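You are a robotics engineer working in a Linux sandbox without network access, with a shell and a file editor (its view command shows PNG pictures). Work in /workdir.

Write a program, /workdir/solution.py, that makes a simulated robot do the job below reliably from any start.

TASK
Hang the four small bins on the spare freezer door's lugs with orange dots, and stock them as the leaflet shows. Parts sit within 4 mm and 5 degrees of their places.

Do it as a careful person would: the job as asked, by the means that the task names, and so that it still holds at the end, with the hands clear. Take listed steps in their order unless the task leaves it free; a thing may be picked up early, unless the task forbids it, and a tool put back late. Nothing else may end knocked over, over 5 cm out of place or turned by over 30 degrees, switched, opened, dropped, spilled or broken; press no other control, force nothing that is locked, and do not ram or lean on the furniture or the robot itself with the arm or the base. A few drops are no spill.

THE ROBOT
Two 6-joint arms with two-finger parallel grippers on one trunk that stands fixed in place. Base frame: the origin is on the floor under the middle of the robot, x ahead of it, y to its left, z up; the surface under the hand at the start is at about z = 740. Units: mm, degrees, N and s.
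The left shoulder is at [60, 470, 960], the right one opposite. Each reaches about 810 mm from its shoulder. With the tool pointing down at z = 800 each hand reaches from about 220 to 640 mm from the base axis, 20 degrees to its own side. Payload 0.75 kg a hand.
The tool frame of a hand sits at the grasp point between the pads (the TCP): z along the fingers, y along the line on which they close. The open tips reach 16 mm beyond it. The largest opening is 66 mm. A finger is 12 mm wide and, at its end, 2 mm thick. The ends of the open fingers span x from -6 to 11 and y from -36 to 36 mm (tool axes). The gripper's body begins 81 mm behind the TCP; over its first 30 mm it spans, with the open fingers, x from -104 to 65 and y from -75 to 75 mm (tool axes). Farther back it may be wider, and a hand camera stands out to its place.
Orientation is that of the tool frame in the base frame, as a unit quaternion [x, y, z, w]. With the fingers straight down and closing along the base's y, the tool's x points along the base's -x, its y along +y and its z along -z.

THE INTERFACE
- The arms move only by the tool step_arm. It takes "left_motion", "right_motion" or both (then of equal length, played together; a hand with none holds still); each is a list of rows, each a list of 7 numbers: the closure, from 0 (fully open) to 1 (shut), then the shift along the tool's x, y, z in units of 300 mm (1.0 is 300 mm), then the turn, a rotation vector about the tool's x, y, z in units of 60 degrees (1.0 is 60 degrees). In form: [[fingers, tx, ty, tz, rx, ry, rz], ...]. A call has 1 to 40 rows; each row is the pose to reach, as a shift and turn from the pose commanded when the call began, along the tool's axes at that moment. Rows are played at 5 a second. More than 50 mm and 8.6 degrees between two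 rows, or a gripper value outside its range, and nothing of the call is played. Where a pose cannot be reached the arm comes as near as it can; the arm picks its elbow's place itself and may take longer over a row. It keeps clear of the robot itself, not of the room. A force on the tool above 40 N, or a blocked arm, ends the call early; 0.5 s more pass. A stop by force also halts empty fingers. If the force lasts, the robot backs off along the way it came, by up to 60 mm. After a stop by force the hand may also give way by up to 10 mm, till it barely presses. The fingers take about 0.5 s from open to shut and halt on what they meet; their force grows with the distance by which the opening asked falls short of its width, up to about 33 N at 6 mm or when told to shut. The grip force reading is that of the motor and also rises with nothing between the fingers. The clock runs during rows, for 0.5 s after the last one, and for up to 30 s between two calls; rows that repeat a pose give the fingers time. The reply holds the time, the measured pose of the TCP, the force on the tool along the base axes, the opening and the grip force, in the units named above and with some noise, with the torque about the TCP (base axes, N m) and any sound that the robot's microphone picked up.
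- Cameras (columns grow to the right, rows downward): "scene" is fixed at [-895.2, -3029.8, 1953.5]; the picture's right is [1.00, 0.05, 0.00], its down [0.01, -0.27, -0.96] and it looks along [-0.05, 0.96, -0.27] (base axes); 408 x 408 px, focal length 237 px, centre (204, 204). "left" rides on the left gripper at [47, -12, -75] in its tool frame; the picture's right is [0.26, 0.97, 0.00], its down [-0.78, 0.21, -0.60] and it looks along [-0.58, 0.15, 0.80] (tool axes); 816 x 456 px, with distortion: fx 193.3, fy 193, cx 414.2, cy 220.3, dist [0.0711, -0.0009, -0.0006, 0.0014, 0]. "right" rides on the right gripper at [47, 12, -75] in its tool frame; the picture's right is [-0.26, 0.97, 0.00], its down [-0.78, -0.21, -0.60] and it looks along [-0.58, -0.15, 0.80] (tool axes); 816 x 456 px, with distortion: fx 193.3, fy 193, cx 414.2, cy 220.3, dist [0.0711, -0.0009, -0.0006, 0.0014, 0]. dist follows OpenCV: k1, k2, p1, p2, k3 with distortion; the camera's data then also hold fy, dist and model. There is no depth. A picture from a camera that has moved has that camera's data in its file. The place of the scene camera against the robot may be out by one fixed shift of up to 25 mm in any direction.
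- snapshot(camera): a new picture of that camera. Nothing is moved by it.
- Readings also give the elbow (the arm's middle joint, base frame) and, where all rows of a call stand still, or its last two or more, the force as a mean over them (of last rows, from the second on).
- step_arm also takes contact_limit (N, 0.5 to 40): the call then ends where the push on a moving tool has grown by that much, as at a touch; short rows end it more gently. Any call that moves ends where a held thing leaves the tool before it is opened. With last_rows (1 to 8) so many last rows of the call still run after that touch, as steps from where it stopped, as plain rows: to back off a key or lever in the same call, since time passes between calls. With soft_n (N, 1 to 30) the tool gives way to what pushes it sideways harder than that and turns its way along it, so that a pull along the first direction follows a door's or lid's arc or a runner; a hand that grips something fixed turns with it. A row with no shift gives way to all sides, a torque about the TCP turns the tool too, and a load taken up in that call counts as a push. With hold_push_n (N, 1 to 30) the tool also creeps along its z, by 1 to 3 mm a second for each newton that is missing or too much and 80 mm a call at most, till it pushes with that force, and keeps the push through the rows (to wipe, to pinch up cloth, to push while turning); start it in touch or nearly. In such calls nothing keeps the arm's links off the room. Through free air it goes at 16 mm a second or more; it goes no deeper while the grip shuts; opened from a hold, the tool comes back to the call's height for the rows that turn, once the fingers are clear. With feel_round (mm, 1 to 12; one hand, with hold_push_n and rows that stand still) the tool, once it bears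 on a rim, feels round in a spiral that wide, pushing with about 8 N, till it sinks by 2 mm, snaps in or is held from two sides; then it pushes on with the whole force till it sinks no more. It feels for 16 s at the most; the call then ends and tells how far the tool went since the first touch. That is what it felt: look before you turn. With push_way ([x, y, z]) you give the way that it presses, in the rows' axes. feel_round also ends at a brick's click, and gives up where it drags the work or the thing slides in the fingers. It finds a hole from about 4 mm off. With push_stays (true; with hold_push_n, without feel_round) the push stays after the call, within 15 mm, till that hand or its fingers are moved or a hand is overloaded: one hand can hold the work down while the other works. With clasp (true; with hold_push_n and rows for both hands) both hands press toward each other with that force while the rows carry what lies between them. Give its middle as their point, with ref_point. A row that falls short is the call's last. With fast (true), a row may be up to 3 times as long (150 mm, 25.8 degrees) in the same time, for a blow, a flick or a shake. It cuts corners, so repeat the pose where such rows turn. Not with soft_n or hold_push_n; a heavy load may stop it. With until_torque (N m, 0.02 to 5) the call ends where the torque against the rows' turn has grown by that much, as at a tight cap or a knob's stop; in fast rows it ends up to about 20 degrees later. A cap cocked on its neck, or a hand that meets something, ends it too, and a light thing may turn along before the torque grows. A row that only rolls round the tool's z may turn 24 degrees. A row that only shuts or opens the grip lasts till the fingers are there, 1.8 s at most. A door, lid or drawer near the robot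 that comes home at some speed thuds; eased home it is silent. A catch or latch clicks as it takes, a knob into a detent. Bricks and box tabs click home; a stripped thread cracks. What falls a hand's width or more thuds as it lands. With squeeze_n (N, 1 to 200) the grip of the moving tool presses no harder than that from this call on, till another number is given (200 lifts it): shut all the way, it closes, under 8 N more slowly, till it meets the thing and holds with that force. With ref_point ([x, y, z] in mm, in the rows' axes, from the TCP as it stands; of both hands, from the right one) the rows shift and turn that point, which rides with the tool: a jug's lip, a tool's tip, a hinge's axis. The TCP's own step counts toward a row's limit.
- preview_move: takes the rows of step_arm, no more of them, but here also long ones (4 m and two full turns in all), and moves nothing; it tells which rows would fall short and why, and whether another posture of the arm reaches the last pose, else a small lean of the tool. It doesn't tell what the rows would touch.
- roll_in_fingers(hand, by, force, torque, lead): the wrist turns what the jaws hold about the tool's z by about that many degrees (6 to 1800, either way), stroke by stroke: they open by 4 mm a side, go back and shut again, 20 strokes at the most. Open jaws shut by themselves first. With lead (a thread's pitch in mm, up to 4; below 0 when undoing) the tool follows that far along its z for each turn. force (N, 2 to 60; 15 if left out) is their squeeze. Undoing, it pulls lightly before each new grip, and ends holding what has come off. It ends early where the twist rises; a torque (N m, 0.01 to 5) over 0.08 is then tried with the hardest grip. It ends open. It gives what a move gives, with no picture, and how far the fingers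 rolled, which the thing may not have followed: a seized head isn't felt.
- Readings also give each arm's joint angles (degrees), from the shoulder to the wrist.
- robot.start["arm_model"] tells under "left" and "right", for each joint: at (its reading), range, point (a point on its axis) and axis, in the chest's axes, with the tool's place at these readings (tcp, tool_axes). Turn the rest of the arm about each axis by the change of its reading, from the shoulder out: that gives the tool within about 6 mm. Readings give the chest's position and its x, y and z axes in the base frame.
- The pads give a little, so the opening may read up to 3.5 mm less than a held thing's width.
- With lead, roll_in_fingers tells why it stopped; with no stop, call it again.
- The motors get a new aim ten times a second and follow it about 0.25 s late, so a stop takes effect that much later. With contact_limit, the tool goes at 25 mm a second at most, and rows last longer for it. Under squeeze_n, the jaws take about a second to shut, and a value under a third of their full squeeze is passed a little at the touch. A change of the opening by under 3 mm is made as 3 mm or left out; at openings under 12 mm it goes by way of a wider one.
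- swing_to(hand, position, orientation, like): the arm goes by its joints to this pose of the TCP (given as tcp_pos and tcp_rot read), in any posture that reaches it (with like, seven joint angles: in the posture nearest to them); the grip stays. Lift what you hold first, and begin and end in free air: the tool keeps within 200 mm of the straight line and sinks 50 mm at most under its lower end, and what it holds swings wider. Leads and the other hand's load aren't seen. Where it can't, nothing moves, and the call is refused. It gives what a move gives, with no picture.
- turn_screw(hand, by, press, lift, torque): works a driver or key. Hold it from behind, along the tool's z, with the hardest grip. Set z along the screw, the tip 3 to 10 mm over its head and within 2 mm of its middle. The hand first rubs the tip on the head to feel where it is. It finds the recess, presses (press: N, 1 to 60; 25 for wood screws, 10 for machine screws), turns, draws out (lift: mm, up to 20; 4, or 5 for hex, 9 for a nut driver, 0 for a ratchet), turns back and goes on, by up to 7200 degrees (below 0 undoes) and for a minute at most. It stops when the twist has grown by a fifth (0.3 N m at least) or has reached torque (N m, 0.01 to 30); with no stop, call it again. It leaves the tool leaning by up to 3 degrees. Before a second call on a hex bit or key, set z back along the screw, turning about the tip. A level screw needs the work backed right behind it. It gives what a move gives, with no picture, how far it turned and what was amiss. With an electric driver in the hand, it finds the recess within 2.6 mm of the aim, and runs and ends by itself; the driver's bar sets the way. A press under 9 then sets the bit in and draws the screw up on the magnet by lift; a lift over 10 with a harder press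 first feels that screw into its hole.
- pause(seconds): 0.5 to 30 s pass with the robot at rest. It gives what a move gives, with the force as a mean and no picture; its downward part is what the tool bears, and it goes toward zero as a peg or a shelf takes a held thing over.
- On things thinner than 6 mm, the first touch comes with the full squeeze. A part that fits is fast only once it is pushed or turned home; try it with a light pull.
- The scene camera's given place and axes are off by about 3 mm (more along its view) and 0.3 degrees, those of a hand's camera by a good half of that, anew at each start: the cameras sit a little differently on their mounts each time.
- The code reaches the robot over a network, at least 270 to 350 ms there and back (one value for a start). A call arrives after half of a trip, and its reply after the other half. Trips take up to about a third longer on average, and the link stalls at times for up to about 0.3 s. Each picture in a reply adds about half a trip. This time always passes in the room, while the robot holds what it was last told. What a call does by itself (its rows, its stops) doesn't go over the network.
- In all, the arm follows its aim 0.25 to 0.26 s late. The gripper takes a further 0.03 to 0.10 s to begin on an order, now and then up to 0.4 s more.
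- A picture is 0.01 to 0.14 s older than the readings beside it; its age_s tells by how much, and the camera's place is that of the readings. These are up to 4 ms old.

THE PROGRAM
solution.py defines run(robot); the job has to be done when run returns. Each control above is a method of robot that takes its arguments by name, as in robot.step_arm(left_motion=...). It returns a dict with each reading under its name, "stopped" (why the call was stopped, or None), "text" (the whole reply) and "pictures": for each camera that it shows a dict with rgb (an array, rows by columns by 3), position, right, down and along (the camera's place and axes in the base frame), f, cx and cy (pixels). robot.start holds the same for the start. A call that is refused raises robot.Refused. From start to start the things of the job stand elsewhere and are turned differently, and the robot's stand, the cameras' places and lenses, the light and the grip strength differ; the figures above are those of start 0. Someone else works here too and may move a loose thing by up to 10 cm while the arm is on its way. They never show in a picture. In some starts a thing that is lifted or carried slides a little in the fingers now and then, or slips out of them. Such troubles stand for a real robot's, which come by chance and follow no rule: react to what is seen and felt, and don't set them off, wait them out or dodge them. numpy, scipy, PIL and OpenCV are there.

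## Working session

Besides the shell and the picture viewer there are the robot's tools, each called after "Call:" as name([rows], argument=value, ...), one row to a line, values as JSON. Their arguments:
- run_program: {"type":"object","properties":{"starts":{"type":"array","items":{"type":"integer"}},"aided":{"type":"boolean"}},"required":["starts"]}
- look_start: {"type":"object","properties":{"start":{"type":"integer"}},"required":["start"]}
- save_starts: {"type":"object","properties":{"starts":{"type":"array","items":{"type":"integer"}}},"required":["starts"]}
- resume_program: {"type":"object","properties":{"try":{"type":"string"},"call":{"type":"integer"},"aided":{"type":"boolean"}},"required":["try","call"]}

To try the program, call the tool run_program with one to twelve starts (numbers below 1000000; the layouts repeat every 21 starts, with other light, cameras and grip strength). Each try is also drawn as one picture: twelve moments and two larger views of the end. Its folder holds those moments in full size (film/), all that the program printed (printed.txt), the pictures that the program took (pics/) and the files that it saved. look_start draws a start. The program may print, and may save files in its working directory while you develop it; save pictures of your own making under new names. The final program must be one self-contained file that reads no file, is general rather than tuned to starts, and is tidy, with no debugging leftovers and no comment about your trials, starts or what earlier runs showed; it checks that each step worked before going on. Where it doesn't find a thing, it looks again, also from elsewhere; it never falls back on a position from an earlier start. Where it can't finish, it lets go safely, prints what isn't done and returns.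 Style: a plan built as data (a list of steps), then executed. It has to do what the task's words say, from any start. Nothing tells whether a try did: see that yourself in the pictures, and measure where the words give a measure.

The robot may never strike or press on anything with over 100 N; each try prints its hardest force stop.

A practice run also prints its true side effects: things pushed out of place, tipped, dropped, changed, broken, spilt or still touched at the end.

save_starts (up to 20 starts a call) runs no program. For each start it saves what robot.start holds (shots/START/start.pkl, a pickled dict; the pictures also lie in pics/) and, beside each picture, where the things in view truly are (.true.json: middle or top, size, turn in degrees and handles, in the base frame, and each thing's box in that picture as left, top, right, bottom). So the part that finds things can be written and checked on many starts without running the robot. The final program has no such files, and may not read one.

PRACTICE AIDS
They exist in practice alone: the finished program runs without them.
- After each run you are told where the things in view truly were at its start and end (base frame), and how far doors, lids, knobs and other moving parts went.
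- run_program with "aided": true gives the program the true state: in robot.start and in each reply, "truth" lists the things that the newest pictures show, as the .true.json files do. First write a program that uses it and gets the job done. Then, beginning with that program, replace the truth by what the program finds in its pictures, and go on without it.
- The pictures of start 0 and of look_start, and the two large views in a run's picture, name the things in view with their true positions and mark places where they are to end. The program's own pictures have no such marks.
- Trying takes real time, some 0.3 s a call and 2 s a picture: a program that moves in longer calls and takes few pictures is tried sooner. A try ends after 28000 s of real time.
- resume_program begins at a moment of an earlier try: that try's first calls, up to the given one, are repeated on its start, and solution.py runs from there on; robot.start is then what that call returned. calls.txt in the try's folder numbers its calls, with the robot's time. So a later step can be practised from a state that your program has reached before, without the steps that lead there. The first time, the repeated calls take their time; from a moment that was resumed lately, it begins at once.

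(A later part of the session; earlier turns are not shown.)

```bash
cd /workdir; wc -l src/*.py; cat dev/mk.sh; cat src/a_geo.py src/b_solid.py src/c_shape.py
```

```text
  124 src/a_geo.py
  105 src/b_solid.py
  133 src/c_shape.py
  145 src/d_view.py
  132 src/e_cal.py
  121 src/f_fit.py
  310 src/g_arm.py
  137 src/h_grasp.py
  614 src/i_job.py
 1821 total
#!/bin/bash
cd /workdir/src; python3 ../dev/build.py $(ls [a-y]_*.py) $(for f in "$@"; do echo ../dev/$f; done); python3 -c "import ast;ast.parse(open('/workdir/solution.py').read())"
import collections
import contextlib
import copy
import functools
import itertools
import weakref

import cv2
import numpy as np
from scipy.optimize import least_squares
from scipy.sparse.csgraph import dijkstra
from scipy.spatial import ConvexHull
from scipy.spatial.transform import Rotation

inv = np.linalg.inv
norm = np.linalg.norm
UP = np.array([0.0, 0, 1])


class Trouble(Exception):
    """A step did not work."""


# ---------------------------------------------------------------- geometry

def shift(*xyz):
    """Pose that only moves, by x, y, z."""
    pose = np.eye(4)
    pose[:3, 3] = np.ravel(xyz)
    return pose


def turn(axis, degrees):
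    """Pose (or poses) that only turns about the axis 'x', 'y' or 'z'."""
    k = "xyz".index(axis)
    i, j = (k + 1) % 3, (k + 2) % 3
    cos, sin = np.cos(np.radians(degrees)), np.sin(np.radians(degrees))
    pose = np.zeros(np.shape(degrees) + (4, 4))
    pose[..., k, k] = pose[..., 3, 3] = 1
    pose[..., i, i], pose[..., i, j], pose[..., j, i], pose[..., j, j] = cos, -sin, sin, cos
    return pose


def twist(six):
    """Pose from a shift in mm and a rotation vector in degrees."""
    pose = shift(six[:3])
    pose[:3, :3] = cv2.Rodrigues(np.radians(np.asarray(six[3:6], float)))[0]
    return pose


def untwist(pose):
    return np.r_[pose[:3, 3], Rotation.from_matrix(pose[:3, :3]).as_rotvec(degrees=True)]


def apply(pose, points):
    """Points carried by a pose, or by each of several poses."""
    moved = np.asarray(points, float) @ np.swapaxes(pose[..., :3, :3], -1, -2)
    return moved + (pose[:3, 3] if pose.ndim == 2 else pose[:, None, :3, 3])


def unit(vectors):
    return vectors / np.maximum(norm(vectors, axis=-1, keepdims=True), 1e-9)


def ramp(value, low, high):
    return np.clip((value - low) / (high - low), 0, 1)


def aim(position, heading, pitch, roll=0.0):
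    """Tool pose; pitch 0 points down, pitch 90 points level along the heading."""
    return shift(position) @ turn("z", heading) @ turn("y", 180 - pitch) @ turn("z", roll)


def heading_of(pose):
    return np.degrees(np.arctan2(pose[1, 0], pose[0, 0]))


def tilt_of(pose):
    return np.degrees(np.arccos(np.clip(pose[2, 2], -1, 1)))


# -------------------------------------------------------------- kinematics

SHOULDER = {"left": np.array([60.0, 470, 960]), "right": np.array([60.0, -470, 960])}
MIRROR = {"left": -1, "right": 1}
JOINT_AXES = "zyyzyz"
LINKS = [shift(link) for link in
         [(0, 0, 0), (0, 0, 0), (60, 0, 300), (0, 0, 200), (0, 0, 100), (0, 0, 0)]]
WRIST_TO_TCP = 199.5
JOINT_LOW = np.array([-165, -98, 18, -168, 12, -168])
JOINT_HIGH = np.array([165, 66, 170, 168, 120, 168])


def chain(hand, joints):
    """Frames of the six joints and of the tool, for one or several sets of joint angles."""
    pose, frames = shift(SHOULDER[hand]), []
    for axis, link, angle in zip(JOINT_AXES, LINKS, np.transpose(joints)):
        pose = pose @ link @ turn(axis, angle * MIRROR[hand] if axis == "z" else angle)
        frames.append(pose)
    return frames + [pose @ shift(0, 0, WRIST_TO_TCP)]


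def forward(hand, joints):
    return chain(hand, joints)[-1]


def inverse(hand, pose):
    """Joint angles for one or several tool poses, elbow up and wrist unflipped; NaN if out of reach."""
    x, y, z = np.moveaxis(pose[..., :3, 3] - WRIST_TO_TCP * pose[..., :3, 2] - SHOULDER[hand], -1, 0)
    upper, fore, knee = np.hypot(60, 300), 300.0, np.arctan2(60, 300)
    cosine = (x * x + y * y + z * z - upper ** 2 - fore ** 2) / (2 * upper * fore)
    bend = np.arccos(np.where(abs(cosine) > 1, np.nan, cosine))
    yaw = np.arctan2(y, x)
    lean = np.arctan2(np.hypot(x, y), z) - knee - np.arctan2(fore * np.sin(bend), upper + fore * np.cos(bend))
    rest = turn("y", -np.degrees(lean + bend + knee)) @ turn("z", -np.degrees(yaw)) @ pose
    side = MIRROR[hand]
    return np.degrees(np.stack([side * yaw, lean, bend + knee, side * np.arctan2(rest[..., 1, 2], rest[..., 0, 2]),
                                np.arccos(np.clip(rest[..., 2, 2], -1, 1)),
                                side * np.arctan2(rest[..., 2, 1], -rest[..., 2, 0])], axis=-1))


def joint_room(joints):
    """Degrees left to the nearest joint limit; negative beyond one."""
    return np.nan_to_num(np.minimum(joints - JOINT_LOW, JOINT_HIGH - joints).min(axis=-1), nan=-99.0)
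from a_geo import *

# ------------------------------------------------------------------ solids


def spaced(a, b, spacing, ends=False):
    """Points along a line."""
    count = max(1, round(norm(np.subtract(b, a)) / spacing))
    shares = np.linspace(0, 1, count + 1) if ends else (np.arange(count) + 0.5) / count
    return np.asarray(a) + shares[:, None] * np.subtract(b, a)


class Solid:
    """Convex body round the given corners."""

    def __init__(self, corners):
        self.hull = ConvexHull(np.asarray(corners, float))
        self.corners = self.hull.points[self.hull.vertices]
        self.planes = np.unique(self.hull.equations.round(5), axis=0)

    def moved(self, pose):
        other = object.__new__(Solid)
        other.corners, other.planes = apply(pose, self.corners), self.planes @ inv(pose)
        return other

    def edges(self):
        """Both ends and both face normals of each edge."""
        normals = self.hull.equations[:, :3]
        for face, neighbours in enumerate(self.hull.neighbors):
            for k, other in enumerate(neighbours):
                if other > face and normals[face] @ normals[other] < 0.9999:
                    a, b = self.hull.points[np.delete(self.hull.simplices[face], k)]
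                    yield a, b, normals[face], normals[other]

    def skin(self, spacing):
        """Points all over the surface."""
        points = [self.corners] + [spaced(a, b, spacing) for a, b, _, _ in self.edges()]
        for a, b, c in self.hull.points[self.hull.simplices]:
            count = int(max(norm(b - a), norm(c - a)) / spacing) + 1
            points += [spaced(a + (b - a) * s, a + (c - a) * s, spacing)
                       for s in np.linspace(0, 1, count + 1)[1:]]
        points = np.vstack(points)
        return points[np.unique((points / (0.7 * spacing)).round(), axis=0, return_index=True)[1]]

    def gap(self, points):
        """Distance of the points from the solid (never too large); negative inside."""
        return (points @ self.planes[:, :3].T + self.planes[:, 3]).max(axis=-1)

    def hides(self, eye, points, margin=0.0):
        """Which points lie behind the solid, grown by the margin, as seen from the eye."""
        start = self.planes[:, :3] @ eye + self.planes[:, 3] - margin
        rate = (points - eye) @ self.planes[:, :3].T + 1e-9
        share = -start / rate
        enter = np.where(rate < 0, share, 0).max(axis=-1)
        return np.maximum(enter, 0) < np.where(rate > 0, share, 1).min(axis=-1).clip(max=1)


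def block(x, y, z):
    """Box between the given pairs of bounds."""
    return Solid(list(itertools.product(x, y, z)))


def rod(a, b, radius, sides=12):
    """Prism round the line from a to b."""
    across = np.linalg.svd([np.subtract(b, a)])[2][1:]
    angles = np.arange(sides) * 2 * np.pi / sides
    ring = radius * np.c_[np.cos(angles), np.sin(angles)] @ across
    return Solid(np.vstack([ring + a, ring + b]))


def least_gap(points, solids, far=60.0):
    """Smallest distance between the points and the solids, up to far."""
    points = points.reshape(-1, 3)
    low, high = points.min(axis=0), points.max(axis=0)
    for solid in solids:
        start, end = solid.corners.min(axis=0) - max(far, 0), solid.corners.max(axis=0) + max(far, 0)
        if (start < high).all() and (end > low).all():
            near = points[((points > start) & (points < end)).all(axis=1)]
            if len(near):
                far = min(far, solid.gap(near).min())
    return far


# The hand, in the tool's frame. A finger's y counts outward from the inner face of its tip.
FULL_OPENING = 66.0
FINGER = [Solid([(x, y, z) for x, ys, z in [(-2, (0, 2.5), 16), (9, (0, 2.5), 16), (18, (4.5, 20.5), -39),
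                                            (-16, (4.5,), -39), (-23, (25.5,), -46),
                                            (-22, (6.5, 26), -60), (19, (6.5, 25), -60)] for y in ys]),
          Solid([(x, y, z) for xs, z in [((0, 18), -41), ((0, 25), -49), ((-22, 25), -57),
                                         ((-22, 19), -81)] for x in xs for y in (6.5, 25)])]
PALM = [block((-30, 30), (-75, 75), (-111, -81)), block((30, 66), (-34, 34), (-110, -68)),
        block((-104, -30), (-24, 24), (-145, -88)), block((-38, 38), (-36, 36), (-225, -111))]
PADS, TIPS = (3.5, 0, 9), (3.5, 0, 16)    # where the fingers bear on a thing, and where they end
FINGER_SKIN = np.vstack([FINGER[0].skin(8), FINGER[1].skin(16)])
PALM_SKIN = np.vstack([part.skin(17) for part in PALM])
FOREARM_SKIN = rod((0, 0, 0), (0, 0, 100), 40, 6).skin(35)


def finger_poses(opening):
    return [shift(0, side * opening / 2, 0) @ np.diag([1.0, side, 1, 1]) for side in (1, -1)]


@functools.lru_cache(64)
def hand_skin(opening):
    return np.vstack([apply(pose, FINGER_SKIN) for pose in finger_poses(opening)] + [PALM_SKIN])
from b_solid import *

# ------------------------------------------------------------------ things

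BLUE, ORANGE, YELLOW, GREEN, PURPLE, GREY = range(6)


def edge_marks(solid, tint, along=None):
    """Marks on a solid's edges: point, direction, two face normals, outward way and tint."""
    return [np.r_[point, unit(b - a), first, second, first + second, tint]
            for a, b, first, second in solid.edges()
            if along is None or abs(unit(b - a) @ unit(along)) > 0.99
            for point in spaced(a, b, 4)]


def print_marks(a, b, normal, outward, tint):
    """Marks on the border of a colour printed on a face."""
    return [np.r_[point, unit(np.subtract(b, a)), normal, 0, 0, 0, outward, tint]
            for point in spaced(a, b, 4)]


def patches(xs, ys, zs, normal, tint, sign=1):
    """Spots of known colour: point, normal, tint, and whether they have it (1) or lack it (-1)."""
    return [np.r_[point, normal, tint, sign] for point in itertools.product(xs, ys, zs)]


class Shape:
    """A kind of thing. Its origin is under its middle; x points into the door when in place."""

    def __init__(self, name, size, weight, tint, heart, symmetry, solids, marks, coat, width, squeeze, give=0.0):
        self.name, self.size, self.tint, self.symmetry = name, np.array(size, float), tint, symmetry
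        self.solids, self.marks, self.coat = solids, np.array(marks), np.array(coat)
        self.weight = weight    # N
        self.heart = heart    # a point that shows the tint from most sides
        self.skin = np.vstack([solid.skin(14) for solid in solids])
        self.middle = shift(0, 0, size[2] / 2)
        self.width = width    # the least and the greatest opening of fingers that hold it
        self.squeeze = squeeze    # the grip (N) that it bears, which makes it thinner by give (mm)
        self.gripped = copy.copy(self)
        self.gripped.marks = self.marks * np.r_[1 - give / size[0], np.ones(15)]

    def apart(self, a, b):
        """How far two poses of this shape differ: the larger of mm between the middles, and degrees."""
        move = inv(a @ self.middle) @ b @ self.middle
        period = self.symmetry or 1e-3
        return max(norm(move[:3, 3]), tilt_of(move), abs((heading_of(move) + period / 2) % period - period / 2))


def bin_shape():
    corner = [(-30.5 - 8.3 * np.sin(a), 79 + 8.3 * np.cos(a), 56.7) for a in np.linspace(0, np.pi / 2, 4)]
    half = np.array([(-11, 87.3, 56.7)] + corner)
    rim = np.vstack([half, half[::-1] * [1, -1, 1]])
    marks, coat = [], []
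    for a, b in zip(rim, rim[1:]):
        marks += edge_marks(Solid((rod(a, b, 2.85).corners - a) * [1, 1, 1.11] + a), BLUE, along=b - a)
        coat += [np.r_[point, 0, 0, 0, BLUE, 1] for point in spaced(a, b, 12) if norm(b - a) > 8]
    walls = [block((-40, 42), (-88, 88), (0, 3)), block((-42, -36), (-90, 90), (0, 60)),
             block((39, 42), (-88, 88), (0, 60))]
    for side in (1, -1):
        ys = (side * 88, side * 96.5)
        marks += edge_marks(block((5, 30), ys, (49, 54)), BLUE)
        marks += edge_marks(block((23, 30), ys, (37, 49)), BLUE, along=np.array([0, 0, 1]))
        coat += patches((9, 17, 26), [side * 92], [52], (0, 0, 0), BLUE)
        coat += patches((-3, 37), [side * 87], [56.7], (0, 0, 0), BLUE, -1)
        walls += [block((-40, 42), (side * 85, side * 88), (0, 60)), block((5, 30), ys, (49, 54))]
    coat += patches((-52, -25), (-60, -20, 20, 60), [56.7], (0, 0, 0), BLUE, -1)
    return Shape("bin", (84, 193, 60), 1.0, BLUE, (-38.8, 0, 56.7), 360, walls, marks, coat, (1.2, 8), 200)


def can_shape():
    label = rod((0, 0, 37), (0, 0, 87.3), 26, 40)
    marks, coat = edge_marks(label, ORANGE, along=np.array([0, 0, 1])), []
    for a, b, first, second in label.edges():
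        if abs(a[2] - b[2]) < 1:
            side, cap = sorted((first, second), key=lambda normal: abs(normal[2]))
            marks += print_marks(a, b, side, cap, ORANGE)
            if cap[2] > 0:
                marks += print_marks(*(np.array([a, b]) * [0.965, 0.965, 0] + [0, 0, 97.8]), cap, side, GREY)
    for angle in np.radians(np.arange(0, 360, 30)):
        x, y = np.cos(angle), np.sin(angle)
        coat += patches([26 * x], [26 * y], (46, 74, 82), (x, y, 0), ORANGE)
        coat += patches([18 * x], [18 * y], [98], (0, 0, 1), ORANGE, -1)
    body = rod((0, 0, 0), (0, 0, 98), 26.3, 16)
    return Shape("can", (52, 52, 98), 2.0, ORANGE, (0, 0, 62), 0, [body], marks, coat, (42, 55), 24)


def pack_shape(name, size, weight, tint, band=None):
    x, y, z = size[0] / 2, size[1] / 2, size[2]
    body = block((-x, x), (-y, y), (0, z))
    xs, ys = np.linspace(4 - x, x - 4, 3), np.linspace(4 - y, y - 4, 6)
    marks = edge_marks(block((0.35 - x, x - 0.35), (0.35 - y, y - 0.35), (1, z - 0.8)), tint)
    coat = patches(xs, ys, [z], (0, 0, 1), tint)
    for side in (1, -1):
        coat += patches(xs, [side * y], (25, z - 35, z - 8), (0, side, 0), tint)
        if band:
            coat += patches([side * x], ys, (20, band - 8), (side, 0, 0), tint)
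            coat += patches([side * x], ys[[0, -1]], (band + 4, z - 4), (side, 0, 0), GREEN)
            for height, way in ((band, -1), (z - 0.9, 1)):
                marks += print_marks((side * x, -y, height), (side * x, y, height), (side, 0, 0),
                                     (-0.01 * side, 0, way), GREEN)
        else:
            coat += patches([side * x], ys, [z - 5], (side, 0, 0), tint)
    return Shape(name, size, weight, tint, (0, 0, 50), 180, [body], marks, coat, (2 * x - 8, 2 * x + 14), 15, 2.4)


BIN, CAN = bin_shape(), can_shape()
CARTON = pack_shape("carton", (42, 76, 92), 2.0, YELLOW, band=64.3)
BOX = pack_shape("box", (46, 158, 98), 5.0, PURPLE)

# The door, in its own frame (see DOT_SITES).
COLUMNS = (107.5, -107.5)    # the middles between the ribs, left and right
LUG_HEIGHTS = 95.0 + 45.0 * np.arange(8)
DOOR_BODY = ([block((44, 90), (-240, 240), (0, 482))]
             + [block((0, 44), ys, (0, 482)) for ys in ((-224, -206), (-9, 9), (206, 224))])
DOOR_PARTS = ([block((14, 44), (-224, 224), (458, 482)), block((30, 44), (-224, 224), (0, 50))]
              + [block((-56, 174), ys, (0, 24)) for ys in ((-216, -170), (170, 216))]
              + [block((10, 23), ys, (z - 5, z + 5)) for z in LUG_HEIGHTS
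                 for ys in ((-206, -197.5), (-17.5, 17.5), (197.5, 206))])


class Thing:
    """One bin, can, carton or box, and where it was last seen."""

    def __init__(self, shape, pose):
        self.shape, self.pose = shape, pose
        self.home = pose    # where it last stood on the table
        self.step = None    # the step that has put it on the door
        self.seen = True    # whether it has been seen since a hand last moved it
        self.nudges, self.slack = 0, 1.0    # how often it was nudged, and how far (mm) it trails a fingertip

    @property
    def solids(self):
        return [solid.moved(self.pose) for solid in self.shape.solids]
```

```bash
cd /workdir; cat src/d_view.py src/e_cal.py
```

```text
from c_shape import *

# ---------------------------------------------------------------- pictures

CLEAR_ROWS = 420    # the hand's body hides the rows below


def eye_pose(picture):
    left, _, right = np.linalg.svd(np.c_[picture["right"], picture["down"], picture["along"]])
    pose = shift(picture["position"])
    pose[:3, :3] = left @ right
    return pose


def sample(image, pixels):
    """Values of an image of bytes between its pixels, from 0 to 1."""
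    grid = pixels.reshape(-1, 2).astype(np.float32)
    grid = np.pad(grid, ((0, -len(grid) % 512 or 512), (0, 0))).reshape(-1, 512, 2)
    values = cv2.remap(image, grid, None, cv2.INTER_LINEAR, borderMode=cv2.BORDER_REPLICATE)
    values = values.reshape((-1,) + image.shape[2:])[:pixels.size // 2]
    return values.reshape(pixels.shape[:-1] + image.shape[2:]) / np.float32(255)


class View:
    """A picture of a hand camera, placed by the calibration of its arm."""

    def __init__(self, picture, calibration, opening):
        self.calibration, self.opening = calibration, opening
        self.image = cv2.GaussianBlur(picture["rgb"], (0, 0), 0.7)
        self.focus = np.array([picture["f"], picture["fy"]])
        self.centre = np.array([picture["cx"], picture["cy"]]) - 0.5
        self.distortion = np.asarray(picture["dist"], float)
        self.joints = calibration.readings(picture)
        self.dots, self.whites = self.find_dots(picture["rgb"])

    @property
    def tool(self):
        return self.calibration.tool(self.joints)

    @property
    def pose(self):
        placed = self.calibration.placed
        if self not in placed:
            placed[self] = self.calibration.camera(self.joints)
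        return placed[self]

    def pixels(self, local):
        """Pixels of points in the camera's frame; far outside for points it cannot see."""
        depth = np.maximum(local[..., 2], 1e-3)
        x, y = local[..., 0] / depth, local[..., 1] / depth
        k1, k2, p1, p2, _ = self.distortion
        r = np.minimum(x * x + y * y, 12)
        gain = 1 + r * (k1 + k2 * r)
        bent = np.stack([x * gain + 2 * p1 * x * y + p2 * (r + 2 * x * x),
                         y * gain + 2 * p2 * x * y + p1 * (r + 2 * y * y)], axis=-1)
        return np.clip(bent, -20, 20) * self.focus + self.centre

    def project(self, points):
        return self.pixels(apply(inv(self.pose), points))

    def rays(self, pixels):
        """Directions of pixels in the camera's frame."""
        bent = (pixels - self.centre) / self.focus
        straight = bent
        for _ in range(12):
            seen = (self.pixels(np.c_[straight, np.ones(len(bent))]) - self.centre) / self.focus
            straight = straight + 0.6 * (bent - seen)
        return unit(np.c_[straight, np.ones(len(bent))])

    def clear(self):
        """Image that is white where neither the fingers nor the hand's body are in the way."""
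        height, width = self.image.shape[:2]
        grid = np.stack(np.meshgrid(np.arange(1.5, width, 4), np.arange(1.5, height, 4)), axis=-1)
        eye = self.calibration.eye
        far = apply(eye, 300 * self.rays(grid.reshape(-1, 2)))
        hidden = np.any([part.moved(pose).hides(eye[:3, 3], far, 1.2)
                         for pose in finger_poses(self.opening) for part in FINGER], axis=0)
        clear = cv2.resize(np.uint8(255) * ~hidden.reshape(grid.shape[:2]), (width, height))
        clear[:2] = clear[CLEAR_ROWS:] = clear[:, :2] = clear[:, -2:] = 0
        return clear

    def colours(self, pixels):
        """The colours of pixels, with the door's white as 1."""
        return sample(self.image, pixels) * 255 / self.calibration.white

    def tints(self):
        """Images of how well each pixel has each tint. Glare may hide blue or yellow."""
        planes = np.array(cv2.split(self.image), np.float32)
        glare = ramp(planes, 240, 250)
        planes /= self.calibration.white[:, None, None]
        sheen = np.maximum(glare, ramp(planes, 0.98, 1.08))
        light = planes.max(axis=0) + 0.06
        red, green, blue = planes / light
        tints = {
            BLUE: np.maximum(ramp(np.minimum(green, blue) - red, 0.06, 0.13) * ramp(light, 0.2, 0.35)
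                             * ramp(blue - green, -0.06, 0), 0.5 * glare[1] * glare[2]),
            ORANGE: ramp(red - green, 0.2, 0.3) * ramp(green - blue, 0.1, 0.2),
            YELLOW: np.maximum(ramp(2 * green - red - blue, 0.22, 0.4) * ramp(green - red, 0.12, 0.05),
                               0.5 * sheen[0] * sheen[1]),
            GREEN: ramp(green - red, 0, 0.12) * ramp(green - blue, 0.1, 0.2),
            PURPLE: ramp(np.minimum(red, blue) - green, 0.1, 0.22),
            GREY: ramp(abs(red - green) + abs(green - blue), 0.35, 0.2)}
        return [(255 * tints[tint]).astype(np.uint8) for tint in sorted(tints)]

    def tint(self, tints, pixels):
        """How well the pixels have their tints, one tint for each along the first axis."""
        values = np.zeros(pixels.shape[:-1])
        for tint in np.unique(tints):
            values[tints == tint] = sample(self.tints[int(tint)], pixels[tints == tint])
        return values

    def shows(self, points, solids=()):
        """Which points are in the picture, clear of the hand and in front of the solids."""
        seen, eye = sample(self.clear, self.project(points)) > 0.7, self.pose[:3, 3]
        for solid in solids:
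            seen[seen] = ~solid.hides(eye, points[seen], 0.5)
        return seen

    @staticmethod
    def find_dots(rgb):
        """Middles of the orange spots that lie on a pale ground, and the colours of that ground."""
        image = cv2.GaussianBlur(rgb[:CLEAR_ROWS].astype(np.float32), (0, 0), 0.6) + 1
        red, green, blue = np.moveaxis(image, -1, 0)
        orange = (red > 1.3 * green) & (red > 1.4 * blue) & (red > 30) & (green > 0.8 * blue)
        _, labels, boxes, _ = cv2.connectedComponentsWithStats(orange.astype(np.uint8))
        dots, whites = [], []
        for label, (x, y, wide, high, area) in enumerate(boxes):
            if not (max(3, 0.35 * wide * high) < area < 1500 and 4 < x < image.shape[1] - wide - 4
                    and 4 < y < CLEAR_ROWS - high - 4):
                continue
            window = np.s_[y - 4:y + high + 4, x - 4:x + wide + 4]
            spot = (labels[window] == label).astype(np.uint8)
            near, around = (cv2.dilate(spot, np.ones((size, size))) > 0 for size in (5, 7))
            ground = image[window][around & ~near]
            white = np.median(ground, axis=0)
            if white[2] < 0.7 * white[0] or (ground.max(axis=1) < 0.35 * white.max()).mean() > 0.02:
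                continue
            strength = (image[window] / white) @ [1, -0.5, -0.5]
            weights = ramp(strength / np.percentile(strength[spot > 0], 75), 0.15, 0.85) * near
            if weights.sum() > 1:
                dots.append([np.average(axis, weights=weights) for axis in np.mgrid[window][::-1]])
                whites.append(white)
        return np.reshape(dots, (-1, 2)), np.reshape(whites, (-1, 3))
from d_view import *

# ------------------------------------------------------------- calibration

# The door's frame: origin on the table under the middle rib's front, x into the door.
DOT_SIDES = np.array([(209.5, 4.7), (-4.7, -209.5)])    # left column, right column
DOT_SITES = np.array([[[(0, y, z) for y in sides] for z in LUG_HEIGHTS] for sides in DOT_SIDES])
TABLE = 740.0


class Calibration:
    """How an arm differs from its readings: joint zeros, shoulder pose and camera mount."""

    SPREAD = np.array([1.5, 0.4, 0.4, 4, 4, 4, 20, 20, 8, 0.3, 0.3, 2, 1.3, 1.3, 3.5, 0.15, 0.15, 0.15])

    def __init__(self, hand, tool, picture):
        self.hand, side = hand, MIRROR[hand]
        self.mount = shift(47.1, 12.5 * side, -75.2) @ turn("z", 90 + 14.85 * side) @ turn("x", -36.63)
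        self.slip = picture["position"] - (tool @ self.mount)[:3, 3]    # of the pictures' data
        self.white = np.ones(3)
        self.expected = np.zeros(18)
        self.adopt(self.expected)

    def adopt(self, values):
        self.values, self.zeros = values, values[:6]
        self.base = shift(SHOULDER[self.hand]) @ twist(values[6:12]) @ shift(-SHOULDER[self.hand])
        self.eye = self.mount @ twist(values[12:])
        self.placed = weakref.WeakKeyDictionary()    # the views' poses under these values

    def readings(self, picture):
        """The joint readings at which a picture was taken."""
        return inverse(self.hand, shift(-self.slip) @ eye_pose(picture) @ inv(self.mount))

    def frames(self, joints):
        return [self.base @ frame for frame in chain(self.hand, joints + self.zeros)]

    def tool(self, joints):
        return self.base @ forward(self.hand, joints + self.zeros)

    def camera(self, joints):
        return self.tool(joints) @ self.eye

    def joints(self, tool):
        """The readings at which the tool truly has this pose, or these poses."""
        return inverse(self.hand, inv(self.base) @ tool) - self.zeros

    def guesses(self, views, count=6):
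        """Likely sets of values, each with the door's pose and the dots' levels that go with it."""
        joints = np.array([view.joints for view in views for _ in view.dots])
        if len(joints) < 12:
            return []
        rays = np.vstack([view.rays(view.dots) for view in views])
        read = forward(self.hand, joints)
        places, found = np.arange(-60.0, 300, 6), []
        for wrist in itertools.product(np.linspace(-7.5, 7.5, 7), repeat=3):
            tools = forward(self.hand, joints + np.r_[0, 0, 0, wrist])
            offset = (read - tools)[:, :3, 3].mean(axis=0)
            eyes = tools @ self.mount
            starts, ways = eyes[:, :3, 3] + offset, np.einsum("nij,nj->ni", eyes[:, :3, :3], rays)
            for x in np.arange(570.0, 700, 28):
                hits = starts + ways * ((x - starts[:, 0]) / np.maximum(ways[:, 0], 0.05))[:, None]
                level = np.exp(-((hits[:, 2, None] - TABLE - LUG_HEIGHTS) / 14) ** 2)
                across = hits[:, 1] - places[:, None, None, None] - DOT_SIDES[..., None]
                votes = (np.exp(-(across / 14) ** 2) @ level).clip(max=len(views) / 2).swapaxes(2, 3)
                scores = np.sort(votes.sum(axis=3), axis=2)[..., -2:].sum(axis=(1, 2))
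                best = scores.argmax()
                found.append((scores[best], np.r_[0, 0, 0, wrist, offset, np.zeros(9)],
                              shift(x, places[best], TABLE), best_levels(votes[best])))
        return [guess[1:] for guess in sorted(found, key=lambda guess: -guess[0])[:count]]

    def refine(self, views, dots, tolerances):
        """Fit the values so that the dots (in the room) fall on their spots; return the matches."""
        pairs = []
        for tolerance in tolerances:
            pairs = [(view, dot, spot) for view in views for dot, spot in match(view, dots, tolerance)]
            if len(pairs) < 10:
                return []
            joints = np.array([view.joints for view, _, _ in pairs])
            points = dots[[dot for _, dot, _ in pairs]]
            spots = np.array([view.dots[spot] for view, _, spot in pairs])

            def misses(values):
                self.adopt(values)
                eyes = self.camera(joints)
                local = np.einsum("nji,nj->ni", eyes[:, :3, :3], points - eyes[:, :3, 3])
                miss = (views[0].pixels(local) - spots).ravel() / (0.1 + tolerance / 20)
                return np.r_[miss / (1 + (miss / 2) ** 2) ** 0.25,
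                             (values - self.expected) / self.SPREAD]

            self.adopt(least_squares(misses, self.values, x_scale=self.SPREAD, max_nfev=12).x)
        self.white = np.median([view.whites[spot] for view, _, spot in pairs], axis=0)
        return pairs

    def settle(self, views, door=None):
        """Calibrate on views of the door; return its pose and the two dotted levels a column."""
        results = []
        for values, seen, levels in self.guesses(views):
            pose = seen if door is None else door
            values[6:9] += pose[:3, 3] - seen[:3, 3]
            self.expected = np.r_[np.zeros(6), values[6:]]
            self.adopt(values)
            for tolerances in (18, 12, 7, 4), (7, 4, 2, 1):
                pairs = self.refine(views, dots_of(pose, levels), tolerances)
                sites = apply(pose, DOT_SITES.reshape(-1, 3))
                hits = [site for view in views for site, _ in match(view, sites, tolerances[-1])]
                levels = best_levels(np.bincount(hits, minlength=len(sites)).reshape(2, -1, 2))
            if len({dot for _, dot, _ in pairs}) >= 7:
                results.append((len(pairs), self.values, self.expected, self.white, pose, levels))
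        if not results or max(result[0] for result in results) < 30:
            self.adopt(np.zeros(18))
            raise Trouble(f"the {self.hand} camera does not find the door's orange dots")
        _, values, self.expected, self.white, pose, levels = max(results, key=lambda result: result[0])
        self.adopt(values)
        return pose, levels


def best_levels(votes):
    """The two levels of each column whose dots, on both sides, have the most votes."""
    return np.sort(np.argsort(np.sqrt(votes).sum(axis=2), axis=1)[:, -2:], axis=1)


def dots_of(door, levels):
    return apply(door, np.vstack([sites[rows] for sites, rows in zip(DOT_SITES, levels)]).reshape(-1, 3))


def match(view, dots, tolerance):
    """Index pairs of dots and the spots of a picture that lie within the tolerance of them."""
    if not len(view.dots):
        return []
    apart = norm(view.project(dots)[:, None] - view.dots, axis=2)
    return [(dot, spot) for dot, spot in enumerate(apart.argmin(axis=1))
            if apart[dot, spot] < tolerance and apart[:, spot].argmin() == dot]
```

```bash
cd /workdir; cat src/f_fit.py src/g_arm.py
```

```text
from e_cal import *

# ---------------------------------------------------------------- finding

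GRAZING = 0.25    # a face seen more obliquely than this cosine mirrors the room


def edges_near(shape, pose, pivot, view, solids, spread):
    """Compare a shape's outline with a picture.

    For each mark in view: how its pixel moves across the edge with the pose, how sure its place is,
    the offsets of the picture's edges near it, how likely each is the mark's, and the mark's weight.
    """
    marks = shape.marks
    sight = unit(apply(inv(pose), view.pose[:3, 3]) - marks[:, :3])
    first, second = (sight * marks[:, 6:9]).sum(axis=1), (sight * marks[:, 9:12]).sum(axis=1)
    printed = ~marks[:, 9:12].any(axis=1)
    sharp = (marks[:, 6:9] * marks[:, 9:12]).sum(axis=1) < 0.5
    first, second = first > GRAZING * sharp, second > GRAZING * sharp
    crease = sharp & first & second
    shown = np.where(printed, first, crease | (first != second))
    shown[shown] = view.shows(apply(pose, marks[shown, :3]), solids)
    marks, crease = marks[shown], crease[shown]

    points = apply(pose, marks[:, :3])
    pixels, ahead, outside = view.project(np.array(
        [points] + [apply(pose, marks[:, :3] + 0.5 * marks[:, way]) for way in (np.s_[3:6], np.s_[12:15])]))
    normals = unit(ahead - pixels) @ [[0, 1], [-1, 0]]
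    normals *= np.sign((normals * (outside - pixels)).sum(axis=1, keepdims=True))
    nudges = np.array([pivot @ twist(0.1 * step) @ inv(pivot) for step in np.eye(6)])
    rates = 10 * ((view.project(apply(nudges, points)) - pixels) * normals).sum(axis=2).T
    blur = np.hypot(norm(rates * spread, axis=1), 0.6).clip(max=16)

    reach = int(2.5 * blur.max(initial=0)) + 4
    steps = np.arange(-reach, reach + 1.0)
    line = pixels[:, None] + steps[:, None] * normals[:, None]
    colours, tint = view.colours(line), view.tint(marks[:, 15], line)
    change = norm(colours[:, 2:] - colours[:, :-2], axis=2)
    before, peak, after = change[:, :-2], change[:, 1:-1], change[:, 2:]
    offsets = steps[2:-2] + 0.5 * (after - before) / np.maximum(2 * peak - before - after, 1e-6)
    inner, outer = np.maximum(tint[:, :-4], tint[:, 1:-3]), tint[:, 4:]
    clear = sample(view.clear, line) > 0.7
    likely = (ramp(peak / (colours[:, 2:-2].max(axis=2) + 0.1), 0.025, 0.2) * np.sqrt(inner)
              * np.where(crease[:, None], outer, 1 - np.where(marks[:, 15:] == GREY, 0, 0.75) * outer)
              * (peak > before) * (peak >= after) * clear[:, :-4] * clear[:, 4:])
    weights = (4 * norm(ahead - pixels, axis=1)).clip(max=1) * np.where(crease, 0.5, 1)
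    return rates, blur, offsets.clip(-reach, reach), likely, weights


class Fit:
    """The pose at which a shape lies best on the edges in some pictures.

    The spread tells how far the first guess may be off, as shifts and turns in the pivot's frame.
    """

    def __init__(self, shape, guess, views, spread, solids=(), pivot=None):
        start = guess @ shape.middle if pivot is None else pivot
        spread, state, local = np.array(spread, float), np.zeros(6), inv(start) @ guess
        for scale in 1, 0.8, 0.6, 0.4, 0.25, 0.15, 0.08, 0.04, 0, 0:
            pivot = start @ twist(state)
            firmness, pull = np.diag(spread ** -2), -state / spread ** 2
            agreed = self.seen = 0.0
            for view in views:
                rates, blur, offsets, likely, weights = edges_near(
                    shape, pivot @ local, pivot, view, solids, scale * spread)
                shares = likely * np.exp(-0.5 * (offsets / blur[:, None]) ** 2)
                total = shares.sum(axis=1)
                trust = 0.3 * weights / (total + 0.15) / blur ** 2
                firmness = firmness + rates.T @ (rates * (trust * total)[:, None])
                pull = pull + rates.T @ (trust * (shares * offsets).sum(axis=1))
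                agreed += weights @ (likely * (abs(offsets) < 1.2)).sum(axis=1).clip(max=0.3) / 0.3
                self.seen += weights.sum()
            state = state + np.linalg.solve(firmness, pull)
        self.pose = start @ twist(state) @ local
        self.doubt = np.sqrt(np.diag(inv(firmness)))
        self.edges = agreed / (self.seen + 3)
        self.colour = support(shape, self.pose[None], views, solids)[0]


def support(shape, poses, views, solids=()):
    """For each pose, how well the pictures show the shape's colours there, up to 1."""
    coat = shape.coat
    points = apply(poses, coat[:, :3]).swapaxes(0, 1)
    normals = (coat[:, 3:6] @ poses[:, :3, :3].swapaxes(1, 2)).swapaxes(0, 1)
    sums, counts = np.zeros((2,) + points.shape[:2])
    for view in views:
        facing = (normals * unit(view.pose[:3, 3] - points)).sum(axis=2)
        shown = view.shows(points, solids) * np.where(normals.any(axis=2), ramp(facing, 0.1, 0.5), 1)
        sums += shown * view.tint(coat[:, 6], view.project(points))
        counts += shown
    has, lacks = coat[:, 7] > 0, coat[:, 7] < 0
    return (sums[has].sum(axis=0) / (counts[has].sum(axis=0) + 2)
            - sums[lacks].sum(axis=0) / (counts[lacks].sum(axis=0) + 2))


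def best_views(views, points, solids, count=7):
    """The views that show most of the points, and from nearest."""
    worth = [np.sum(view.shows(points, solids) / norm(points - view.pose[:3, 3], axis=1)) for view in views]
    return [views[k] for k in np.argsort(worth)[-count:]]


def guesses(shape, views, solids, count):
    """Poses at which the shape, standing on the table among the solids, may be."""
    hearts = np.array(list(itertools.product(range(320, 720, 4), range(-420, 660, 4), [TABLE + 3 + shape.heart[2]])))
    shown = np.array([view.shows(hearts, solids) for view in views])
    tinted = np.array([sample(view.tints[shape.tint], view.project(hearts)) for view in views])
    votes = (tinted * shown).sum(axis=0) / (shown.sum(axis=0) + 0.5)
    turns = turn("z", np.arange(0, shape.symmetry or 1, 6 if shape is BIN else 15)) @ shift(-np.array(shape.heart))
    hearts = hearts[np.argsort(-votes)[:min(40000 // len(turns), (votes > 0.15).sum())]]
    if not len(hearts):
        return []
    poses = (np.array([shift(heart) for heart in hearts])[:, None] @ turns).reshape(-1, 4, 4)
    values, cells = np.zeros(len(poses)), (poses[:, :2, 3] // 120) @ [1, 100]
    for cell in np.unique(cells):
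        part = poses[cells == cell]
        values[cells == cell] = support(shape, part, best_views(views, part[::20, :3, 3] + [0, 0, 50], solids))
    found = []
    while len(found) < count and values.max() > 0.2:
        found.append(poses[values.argmax()])
        values[norm(poses[:, :3, 3] - found[-1][:3, 3], axis=1) < 25] = 0
    return found
from f_fit import *

# ------------------------------------------------------------------ motion

LINK_MASSES = np.array([0.8, 0.8, 0.32, 0.41, 0.12, 0.6])    # kg
LINK_MIDDLES = [(0, 0, 0), (20, 0, 220), (0, 0, 105), (0, 0, 50), (0, 0, 40), (0, 0, 85), (0, 0, 0)]
SAG = np.array([0.17, 0.17, 0.19, 0.9, 0.5, 0])              # degrees for each N m
FRICTION = np.array([0.25, 0, 0.4, 0.2, 0.13, 0.25])         # degrees
LOAD_FRICTION = np.array([0, 0.09, 0, 0, 0, 0])              # degrees for each N m
LEAST_BEND = 28.0                                            # degrees of the elbow that leave reach to spare
AMPLE = 12.0                                                 # mm of room beyond which more is no better
JUMP = np.array([0.2, 0.2, 0.25, 0.4, 0.4, 0.4])             # degrees, the least that a joint moves


def joint_torques(hand, joints, load):
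    """The torques (N m) of the arm's weight and of a force on the tool."""
    frames, forces = chain(hand, joints), np.vstack([np.outer(LINK_MASSES, -9.81 * UP), load])
    middles = np.array([apply(frame, middle) for frame, middle in zip(frames, LINK_MIDDLES)])
    torques = []
    for k, (frame, axis) in enumerate(zip(frames, JOINT_AXES)):
        moment = np.cross(middles[k:] - frame[:3, 3], forces[k:]).sum(axis=0) / 1000
        torques.append(moment @ (frame[:3, 2] * MIRROR[hand] if axis == "z" else frame[:3, 1]))
    return np.array(torques)


def roomy(hand, joints):
    """Whether a posture is far from the joints' limits and has the wrist well before the shoulder."""
    frames = chain(hand, joints)
    ahead = (frames[4][:3, 3] - SHOULDER[hand]) @ frames[0][:3, 0]
    return joint_room(joints) > 3 and joints[2] > 35 and ahead > 110


def joint_line(a, b, step):
    count = max(1, int(np.ceil(np.abs(b - a).max() / step)))
    return a + np.linspace(0, 1, count + 1)[1:, None] * (b - a)


class Arm:
    """One arm, driven so that its true tool, not its command, gets where it is sent."""

    def __init__(self, robot, hand):
        self.robot, self.hand = robot, hand
        self.note(robot.start)
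        self.calibration = Calibration(hand, self.read_tool, robot.start["pictures"][hand])
        self.closure, self.command = 0.0, None
        self.bias, self.drag = np.zeros(6), np.zeros(6)    # learnt changes to sag and friction
        self.held, self.hold = None, None    # the thing in the hand, and its pose in the tool's frame
        self.load = np.zeros(3)    # the force (N) on the hand
        self.grasp, self.trail = None, []    # the last grasp, and the postures since it was in free air

    def note(self, reply):
        self.read_tool = shift(reply[f"{self.hand}_tcp_pos"])
        self.read_tool[:3, :3] = Rotation.from_quat(reply[f"{self.hand}_tcp_rot"]).as_matrix()
        self.joints = inverse(self.hand, self.read_tool)
        if np.isnan(self.joints).any():
            self.joints = np.delete(reply[f"{self.hand}_joint angles"], 2)
        self.opening = reply[f"{self.hand}_grip_width"]

    @property
    def tool(self):
        return self.calibration.tool(self.joints)

    def look(self):
        picture = self.robot.snapshot(camera=self.hand)["pictures"][self.hand]
        view = View(picture, self.calibration, self.opening)
        self.joints = view.joints
        return view

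    def lead(self, joints, way):
        """The command that brings the joints here against sag and friction, moving the given way."""
        torques = joint_torques(self.hand, joints, self.load)
        friction = FRICTION + LOAD_FRICTION * abs(torques) + self.drag
        return joints + way * friction - SAG * torques + self.bias

    def take_over(self):
        """Make the commanded pose a known one."""
        command = self.lead(self.joints, 0)
        pose = forward(self.hand, command)
        self.note(self.robot.swing_to(
            hand=self.hand, position=pose[:3, 3].tolist(), like=np.insert(command, 2, 0).tolist(),
            orientation=Rotation.from_matrix(pose[:3, :3]).as_quat().tolist()))
        self.command = command

    def send(self, commands, **options):
        """Play commanded joint angles, one set to a row."""
        for first in range(0, len(commands), 40):
            part = commands[first:first + 40]
            steps = inv(forward(self.hand, self.command)) @ forward(self.hand, np.array(part))
            rows = [[self.closure] + (untwist(step) / np.repeat([300, 60], 3)).tolist() for step in steps]
            reply = self.robot.step_arm(**{f"{self.hand}_motion": rows}, **options)
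            self.note(reply)
            self.command = part[-1]
            astray = abs(np.delete(reply[f"{self.hand}_joint angles"], 2) - self.command).max() > 12
            if reply["stopped"] or astray:
                self.command = None
                raise Trouble(f"the {self.hand} arm was stopped: {reply['stopped'] or 'it left its path'}")

    def follow(self, path, speed, free=True):
        """Follow a path of joint angles at so many mm a row; in free air, learn what it fell short."""
        if self.command is None:
            self.take_over()
        last, way, commands = self.joints, np.zeros(6), [self.command]
        for joints in path:
            way = np.clip(way + (joints - last) / 0.1, -1, 1)
            commands += list(joint_line(commands[-1], self.lead(joints, way), 0.5))
            last = joints
        tools = forward(self.hand, np.array(commands))
        steps = np.array([untwist(step) for step in inv(tools[:-1]) @ tools[1:]])
        lengths = np.max([norm(steps[:, :3], axis=1), 5.5 * norm(steps[:, 3:], axis=1),
                          5 * abs(np.diff(commands, axis=0)).max(axis=1)], axis=0)
        reached = np.r_[0, np.cumsum(lengths + 1e-6)]
        count = int(reached[-1] / speed) + (4 if reached[-1] > 3 * speed else 2)
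        rates = np.minimum(np.minimum(np.arange(count), np.arange(count)[::-1]) + 1, 3)
        marks = np.cumsum(rates) / rates.sum() * reached[-1]
        rows = np.transpose([np.interp(marks, reached, angles) for angles in np.transpose(commands)])
        self.send(list(rows) + [rows[-1]] * 2 + [self.lead(last, 0)])
        if free:
            short = np.clip(last - self.joints, -0.6, 0.6)
            self.bias = np.clip(self.bias + 0.5 * short * abs(way), -0.9, 0.9)
            self.drag = np.clip(self.drag + 0.15 * short * way, -0.5 * FRICTION - 0.1, 0.5)

    def bear(self, load):
        """Stay in place against a force."""
        self.load = load
        self.follow([self.joints], 4, free=False)

    def draw(self, move, press, pull):
        """Press the fingertips down, and draw them along against a pull until they have made the move."""
        aimed = shift(move) @ self.tool
        goal = apply(aimed, TIPS)
        self.bear(press * UP)
        for count in range(9):
            left = (goal - apply(self.tool, TIPS)) * [1, 1, 0]
            if left @ unit(move) < 0.6:
                break
            aimed = shift(bool(count) * left) @ aimed
            self.load = press * UP - pull * unit(left)
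            self.glide(aimed, speed=2, free=False)
        self.bear(0 * UP)

    def line(self, start, goal, step=8.0):
        """Joint angles along a straight way of the tool; None if it leaves the arm's range."""
        move = untwist(inv(start) @ goal)
        count = int(max(norm(move[:3]), 4 * norm(move[3:])) / step) + 1
        path = self.calibration.joints(start @ np.array([twist(move * k / count) for k in range(count + 1)]))
        reached = joint_room(path) > -5
        if reached[-1] and abs(np.diff(path[reached], axis=0)).max(initial=0) < 3 * step:
            return path[1:][reached[1:]]
        return None

    def glide(self, *goals, speed=10.0, free=True):
        """Go straight from goal to goal."""
        lines = [self.line(start, goal) for start, goal in zip((self.tool,) + goals, goals)]
        if any(line is None for line in lines):
            raise Trouble(f"the {self.hand} arm cannot go straight to its goal")
        self.trail += [self.joints] + list(np.vstack(lines))[:-1]
        self.follow(np.vstack(lines), speed, free)

    def withdraw(self, goal, speed):
        """Go to a goal from which there is no need to back out. Beyond halfway, stay within reach."""
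        half = self.tool @ twist(untwist(inv(self.tool) @ goal) / 2)
        for nearer in 0, 15, 30:
            lines = self.line(self.tool, half), self.line(half, shift(-nearer, 0, 0) @ goal)
            if all(line is not None for line in lines):
                self.trail = []
                return self.follow(np.vstack(lines), speed)
        raise Trouble(f"the {self.hand} arm cannot draw back")

    def retrace(self):
        """Back out along the way by which the hand has glided in."""
        trail, self.trail = self.trail, []
        if trail:
            self.follow(trail[::-1], 8, free=False)

    def settle(self, goal, point=(0, 0, 0), tolerance=1.0, heights=0.3, tries=6):
        """Bring a point of the tool to its goal. Joints move in jumps, so as few as can be are moved."""
        weights = np.array([1, 1, heights, 0.5, 0.5, 0.5])    # for each mm along x, y, z and each degree

        def miss(joints):
            tool = self.calibration.tool(joints)
            return weights * np.r_[apply(tool, point) - apply(goal, point), untwist(inv(goal) @ tool)[3:]]

        def correction(chosen):
            step = np.zeros(6)
            step[list(chosen)] = np.linalg.lstsq(rates[:, chosen], -now, rcond=0.01)[0]
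            too_fine = np.maximum(JUMP - abs(step), 0)[list(chosen)] * norm(rates[:, chosen], axis=0)
            return np.sum((now + rates @ step) ** 2) + np.sum(0.2 + too_fine ** 2), list(step)

        for _ in range(tries):
            now = miss(self.joints)
            if norm(now) < tolerance:
                break
            if norm(now) > 25:
                raise Trouble(f"the {self.hand} arm is far from its goal")
            rates = np.transpose([miss(self.joints + step) - now for step in np.eye(6)])
            _, step = min(correction(chosen) for count in range(1, 7)
                          for chosen in itertools.combinations(range(6), count))
            self.follow([self.joints + step], 10)
        return norm(miss(self.joints))

    def grip(self, opening, squeeze=200, rows=3):
        """Set the fingers to an opening, or shut them on a thing."""
        if self.command is None:
            self.take_over()
        self.closure = 1 - opening / FULL_OPENING
        self.send([self.command] * rows, squeeze_n=squeeze)

    def grips(self, shape):
        """Whether the shut fingers stand as far apart as the shape holds them."""
        return shape.width[0] < self.opening < shape.width[1]

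    def clearance(self, path, solids, skin, far=60.0):
        """Least distance of the forearm, and of points that ride with the tool, from the solids."""
        frames = self.calibration.frames(np.atleast_2d(path))
        far = least_gap(apply(frames[3], FOREARM_SKIN), solids, far)
        return least_gap(apply(frames[6], skin), solids, far)

    def easiest(self, runs, costs, solids, opening, least, bend=LEAST_BEND):
        """Value and index of the best of several runs of tool poses, each with its tightest first.

        The value is the room (mm) that the hand has, less the cost and less for joints near their limits.
        """
        paths = self.calibration.joints(runs)
        limits = np.fmin(joint_room(paths), paths[..., 2] - bend).min(axis=1)
        costs = costs + 0.04 * np.maximum(14 - limits, 0) ** 2
        best, skin = (-np.inf, None), hand_skin(opening)
        for k in np.argsort(costs):
            needed = max(least, best[0] + costs[k])
            if (limits[k] >= 0 and needed < AMPLE
                    and least_gap(apply(runs[k, 0], skin), solids, needed + 0.1) > needed):
                room = self.clearance(paths[k], solids, skin, AMPLE)
                if room > least:
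                    best = max(best, (room - 1.5 * max(4 - room, 0) - costs[k], k), key=lambda pair: pair[0])
        return best

    def skin(self):
        """Points on the hand and on what it holds, in the tool's frame."""
        load = [apply(self.hold, self.held.shape.skin)] if self.held else []
        return np.vstack([hand_skin(self.opening)] + load)

    def rise(self, solids, heights=range(0, 121, 15)):
        """Go straight up until the hand, with what it holds, is well clear of the solids."""
        best, tool, skin = (-np.inf, None), self.tool, self.skin()
        for height in heights:
            path = self.line(tool, shift(0, 0, height) @ tool)
            room = -np.inf if path is None else self.clearance(path[-1], solids, skin, 24)
            if room < best[0] - 3:
                break
            if room > best[0] + 2:
                best = (room, path if height else None)
        if best[1] is not None:
            self.follow(best[1], 12)

    def vias(self, start, goal):
        """Postures above, behind and beside the direct way between two postures."""
        for share, back, aside, up in itertools.product(
                (0, 0.33, 0.67, 1), (0, 45, 100, 170), (0, -80, 80), (0, 50, 110, 180)):
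            direct = start + share * (goal - start)
            joints = self.calibration.joints(shift(-back, aside, up) @ self.calibration.tool(direct))
            if joint_room(joints) > -99 and (back or up):
                yield np.r_[joints[:3], direct[3:]]
                if not aside and abs(joints - direct).max() < 50:
                    yield joints

    def route(self, goal, solids, margin):
        """The shortest path of joint angles to the goal that keeps off the solids, or None."""
        start, skin = self.joints, self.skin()
        ends = [self.clearance(joints, solids, skin) - 2 for joints in (start, goal)]

        def is_open(a, b):
            path = joint_line(a, b, 1.5)
            needed = np.min([np.full(len(path), margin)] + [
                gap + margin / 45 * abs(path - end).max(axis=1) for gap, end in zip(ends, (start, goal))], axis=0)
            needed = 2 * (needed // 2)
            return all(self.clearance(path[needed == gap], solids, skin, gap + 1) > gap for gap in np.unique(needed))

        if is_open(start, goal):
            return joint_line(start, goal, 4)
        nodes = np.array([start, goal] + [via for via in self.vias(start, goal) if roomy(self.hand, via)
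                                          and self.clearance(via, solids, skin, margin + 6) > margin + 5])
        lengths = norm((nodes[:, None] - nodes) * [1, 1, 1, 0.5, 0.5, 0.3], axis=2) + 3
        lengths[0, 1], checked = np.inf, set()
        for _ in range(150):
            _, before = dijkstra(lengths, indices=0, return_predecessors=True)
            stops = [1]
            while stops[0] > 0:
                stops.insert(0, before[stops[0]])
            if stops[0] < 0:
                return None
            for a, b in zip(stops, stops[1:]):
                if (a, b) not in checked and not is_open(nodes[a], nodes[b]):
                    near = [norm(nodes - nodes[end], axis=1) < (12 if end > 1 else 1) for end in (a, b)]
                    lengths[np.ix_(*near)] += 25
                    lengths[a, b] = np.inf
                    break
                checked.add((a, b))
            else:
                return np.vstack([joint_line(nodes[a], nodes[b], 4) for a, b in zip(stops, stops[1:])])

    def travel(self, goal, solids):
        """Go to a pose round the solids; the tighter the way, the slower."""
        joints = self.calibration.joints(goal)
        if joint_room(joints) < -5:
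            raise Trouble(f"the {self.hand} arm cannot reach its goal")
        self.trail = []
        for margin in 24, 14, 8:
            path = self.route(joints, solids, margin)
            if path is not None:
                return self.follow(path, margin if self.held else 1.3 * margin)
        raise Trouble(f"the {self.hand} arm finds no free way")
```

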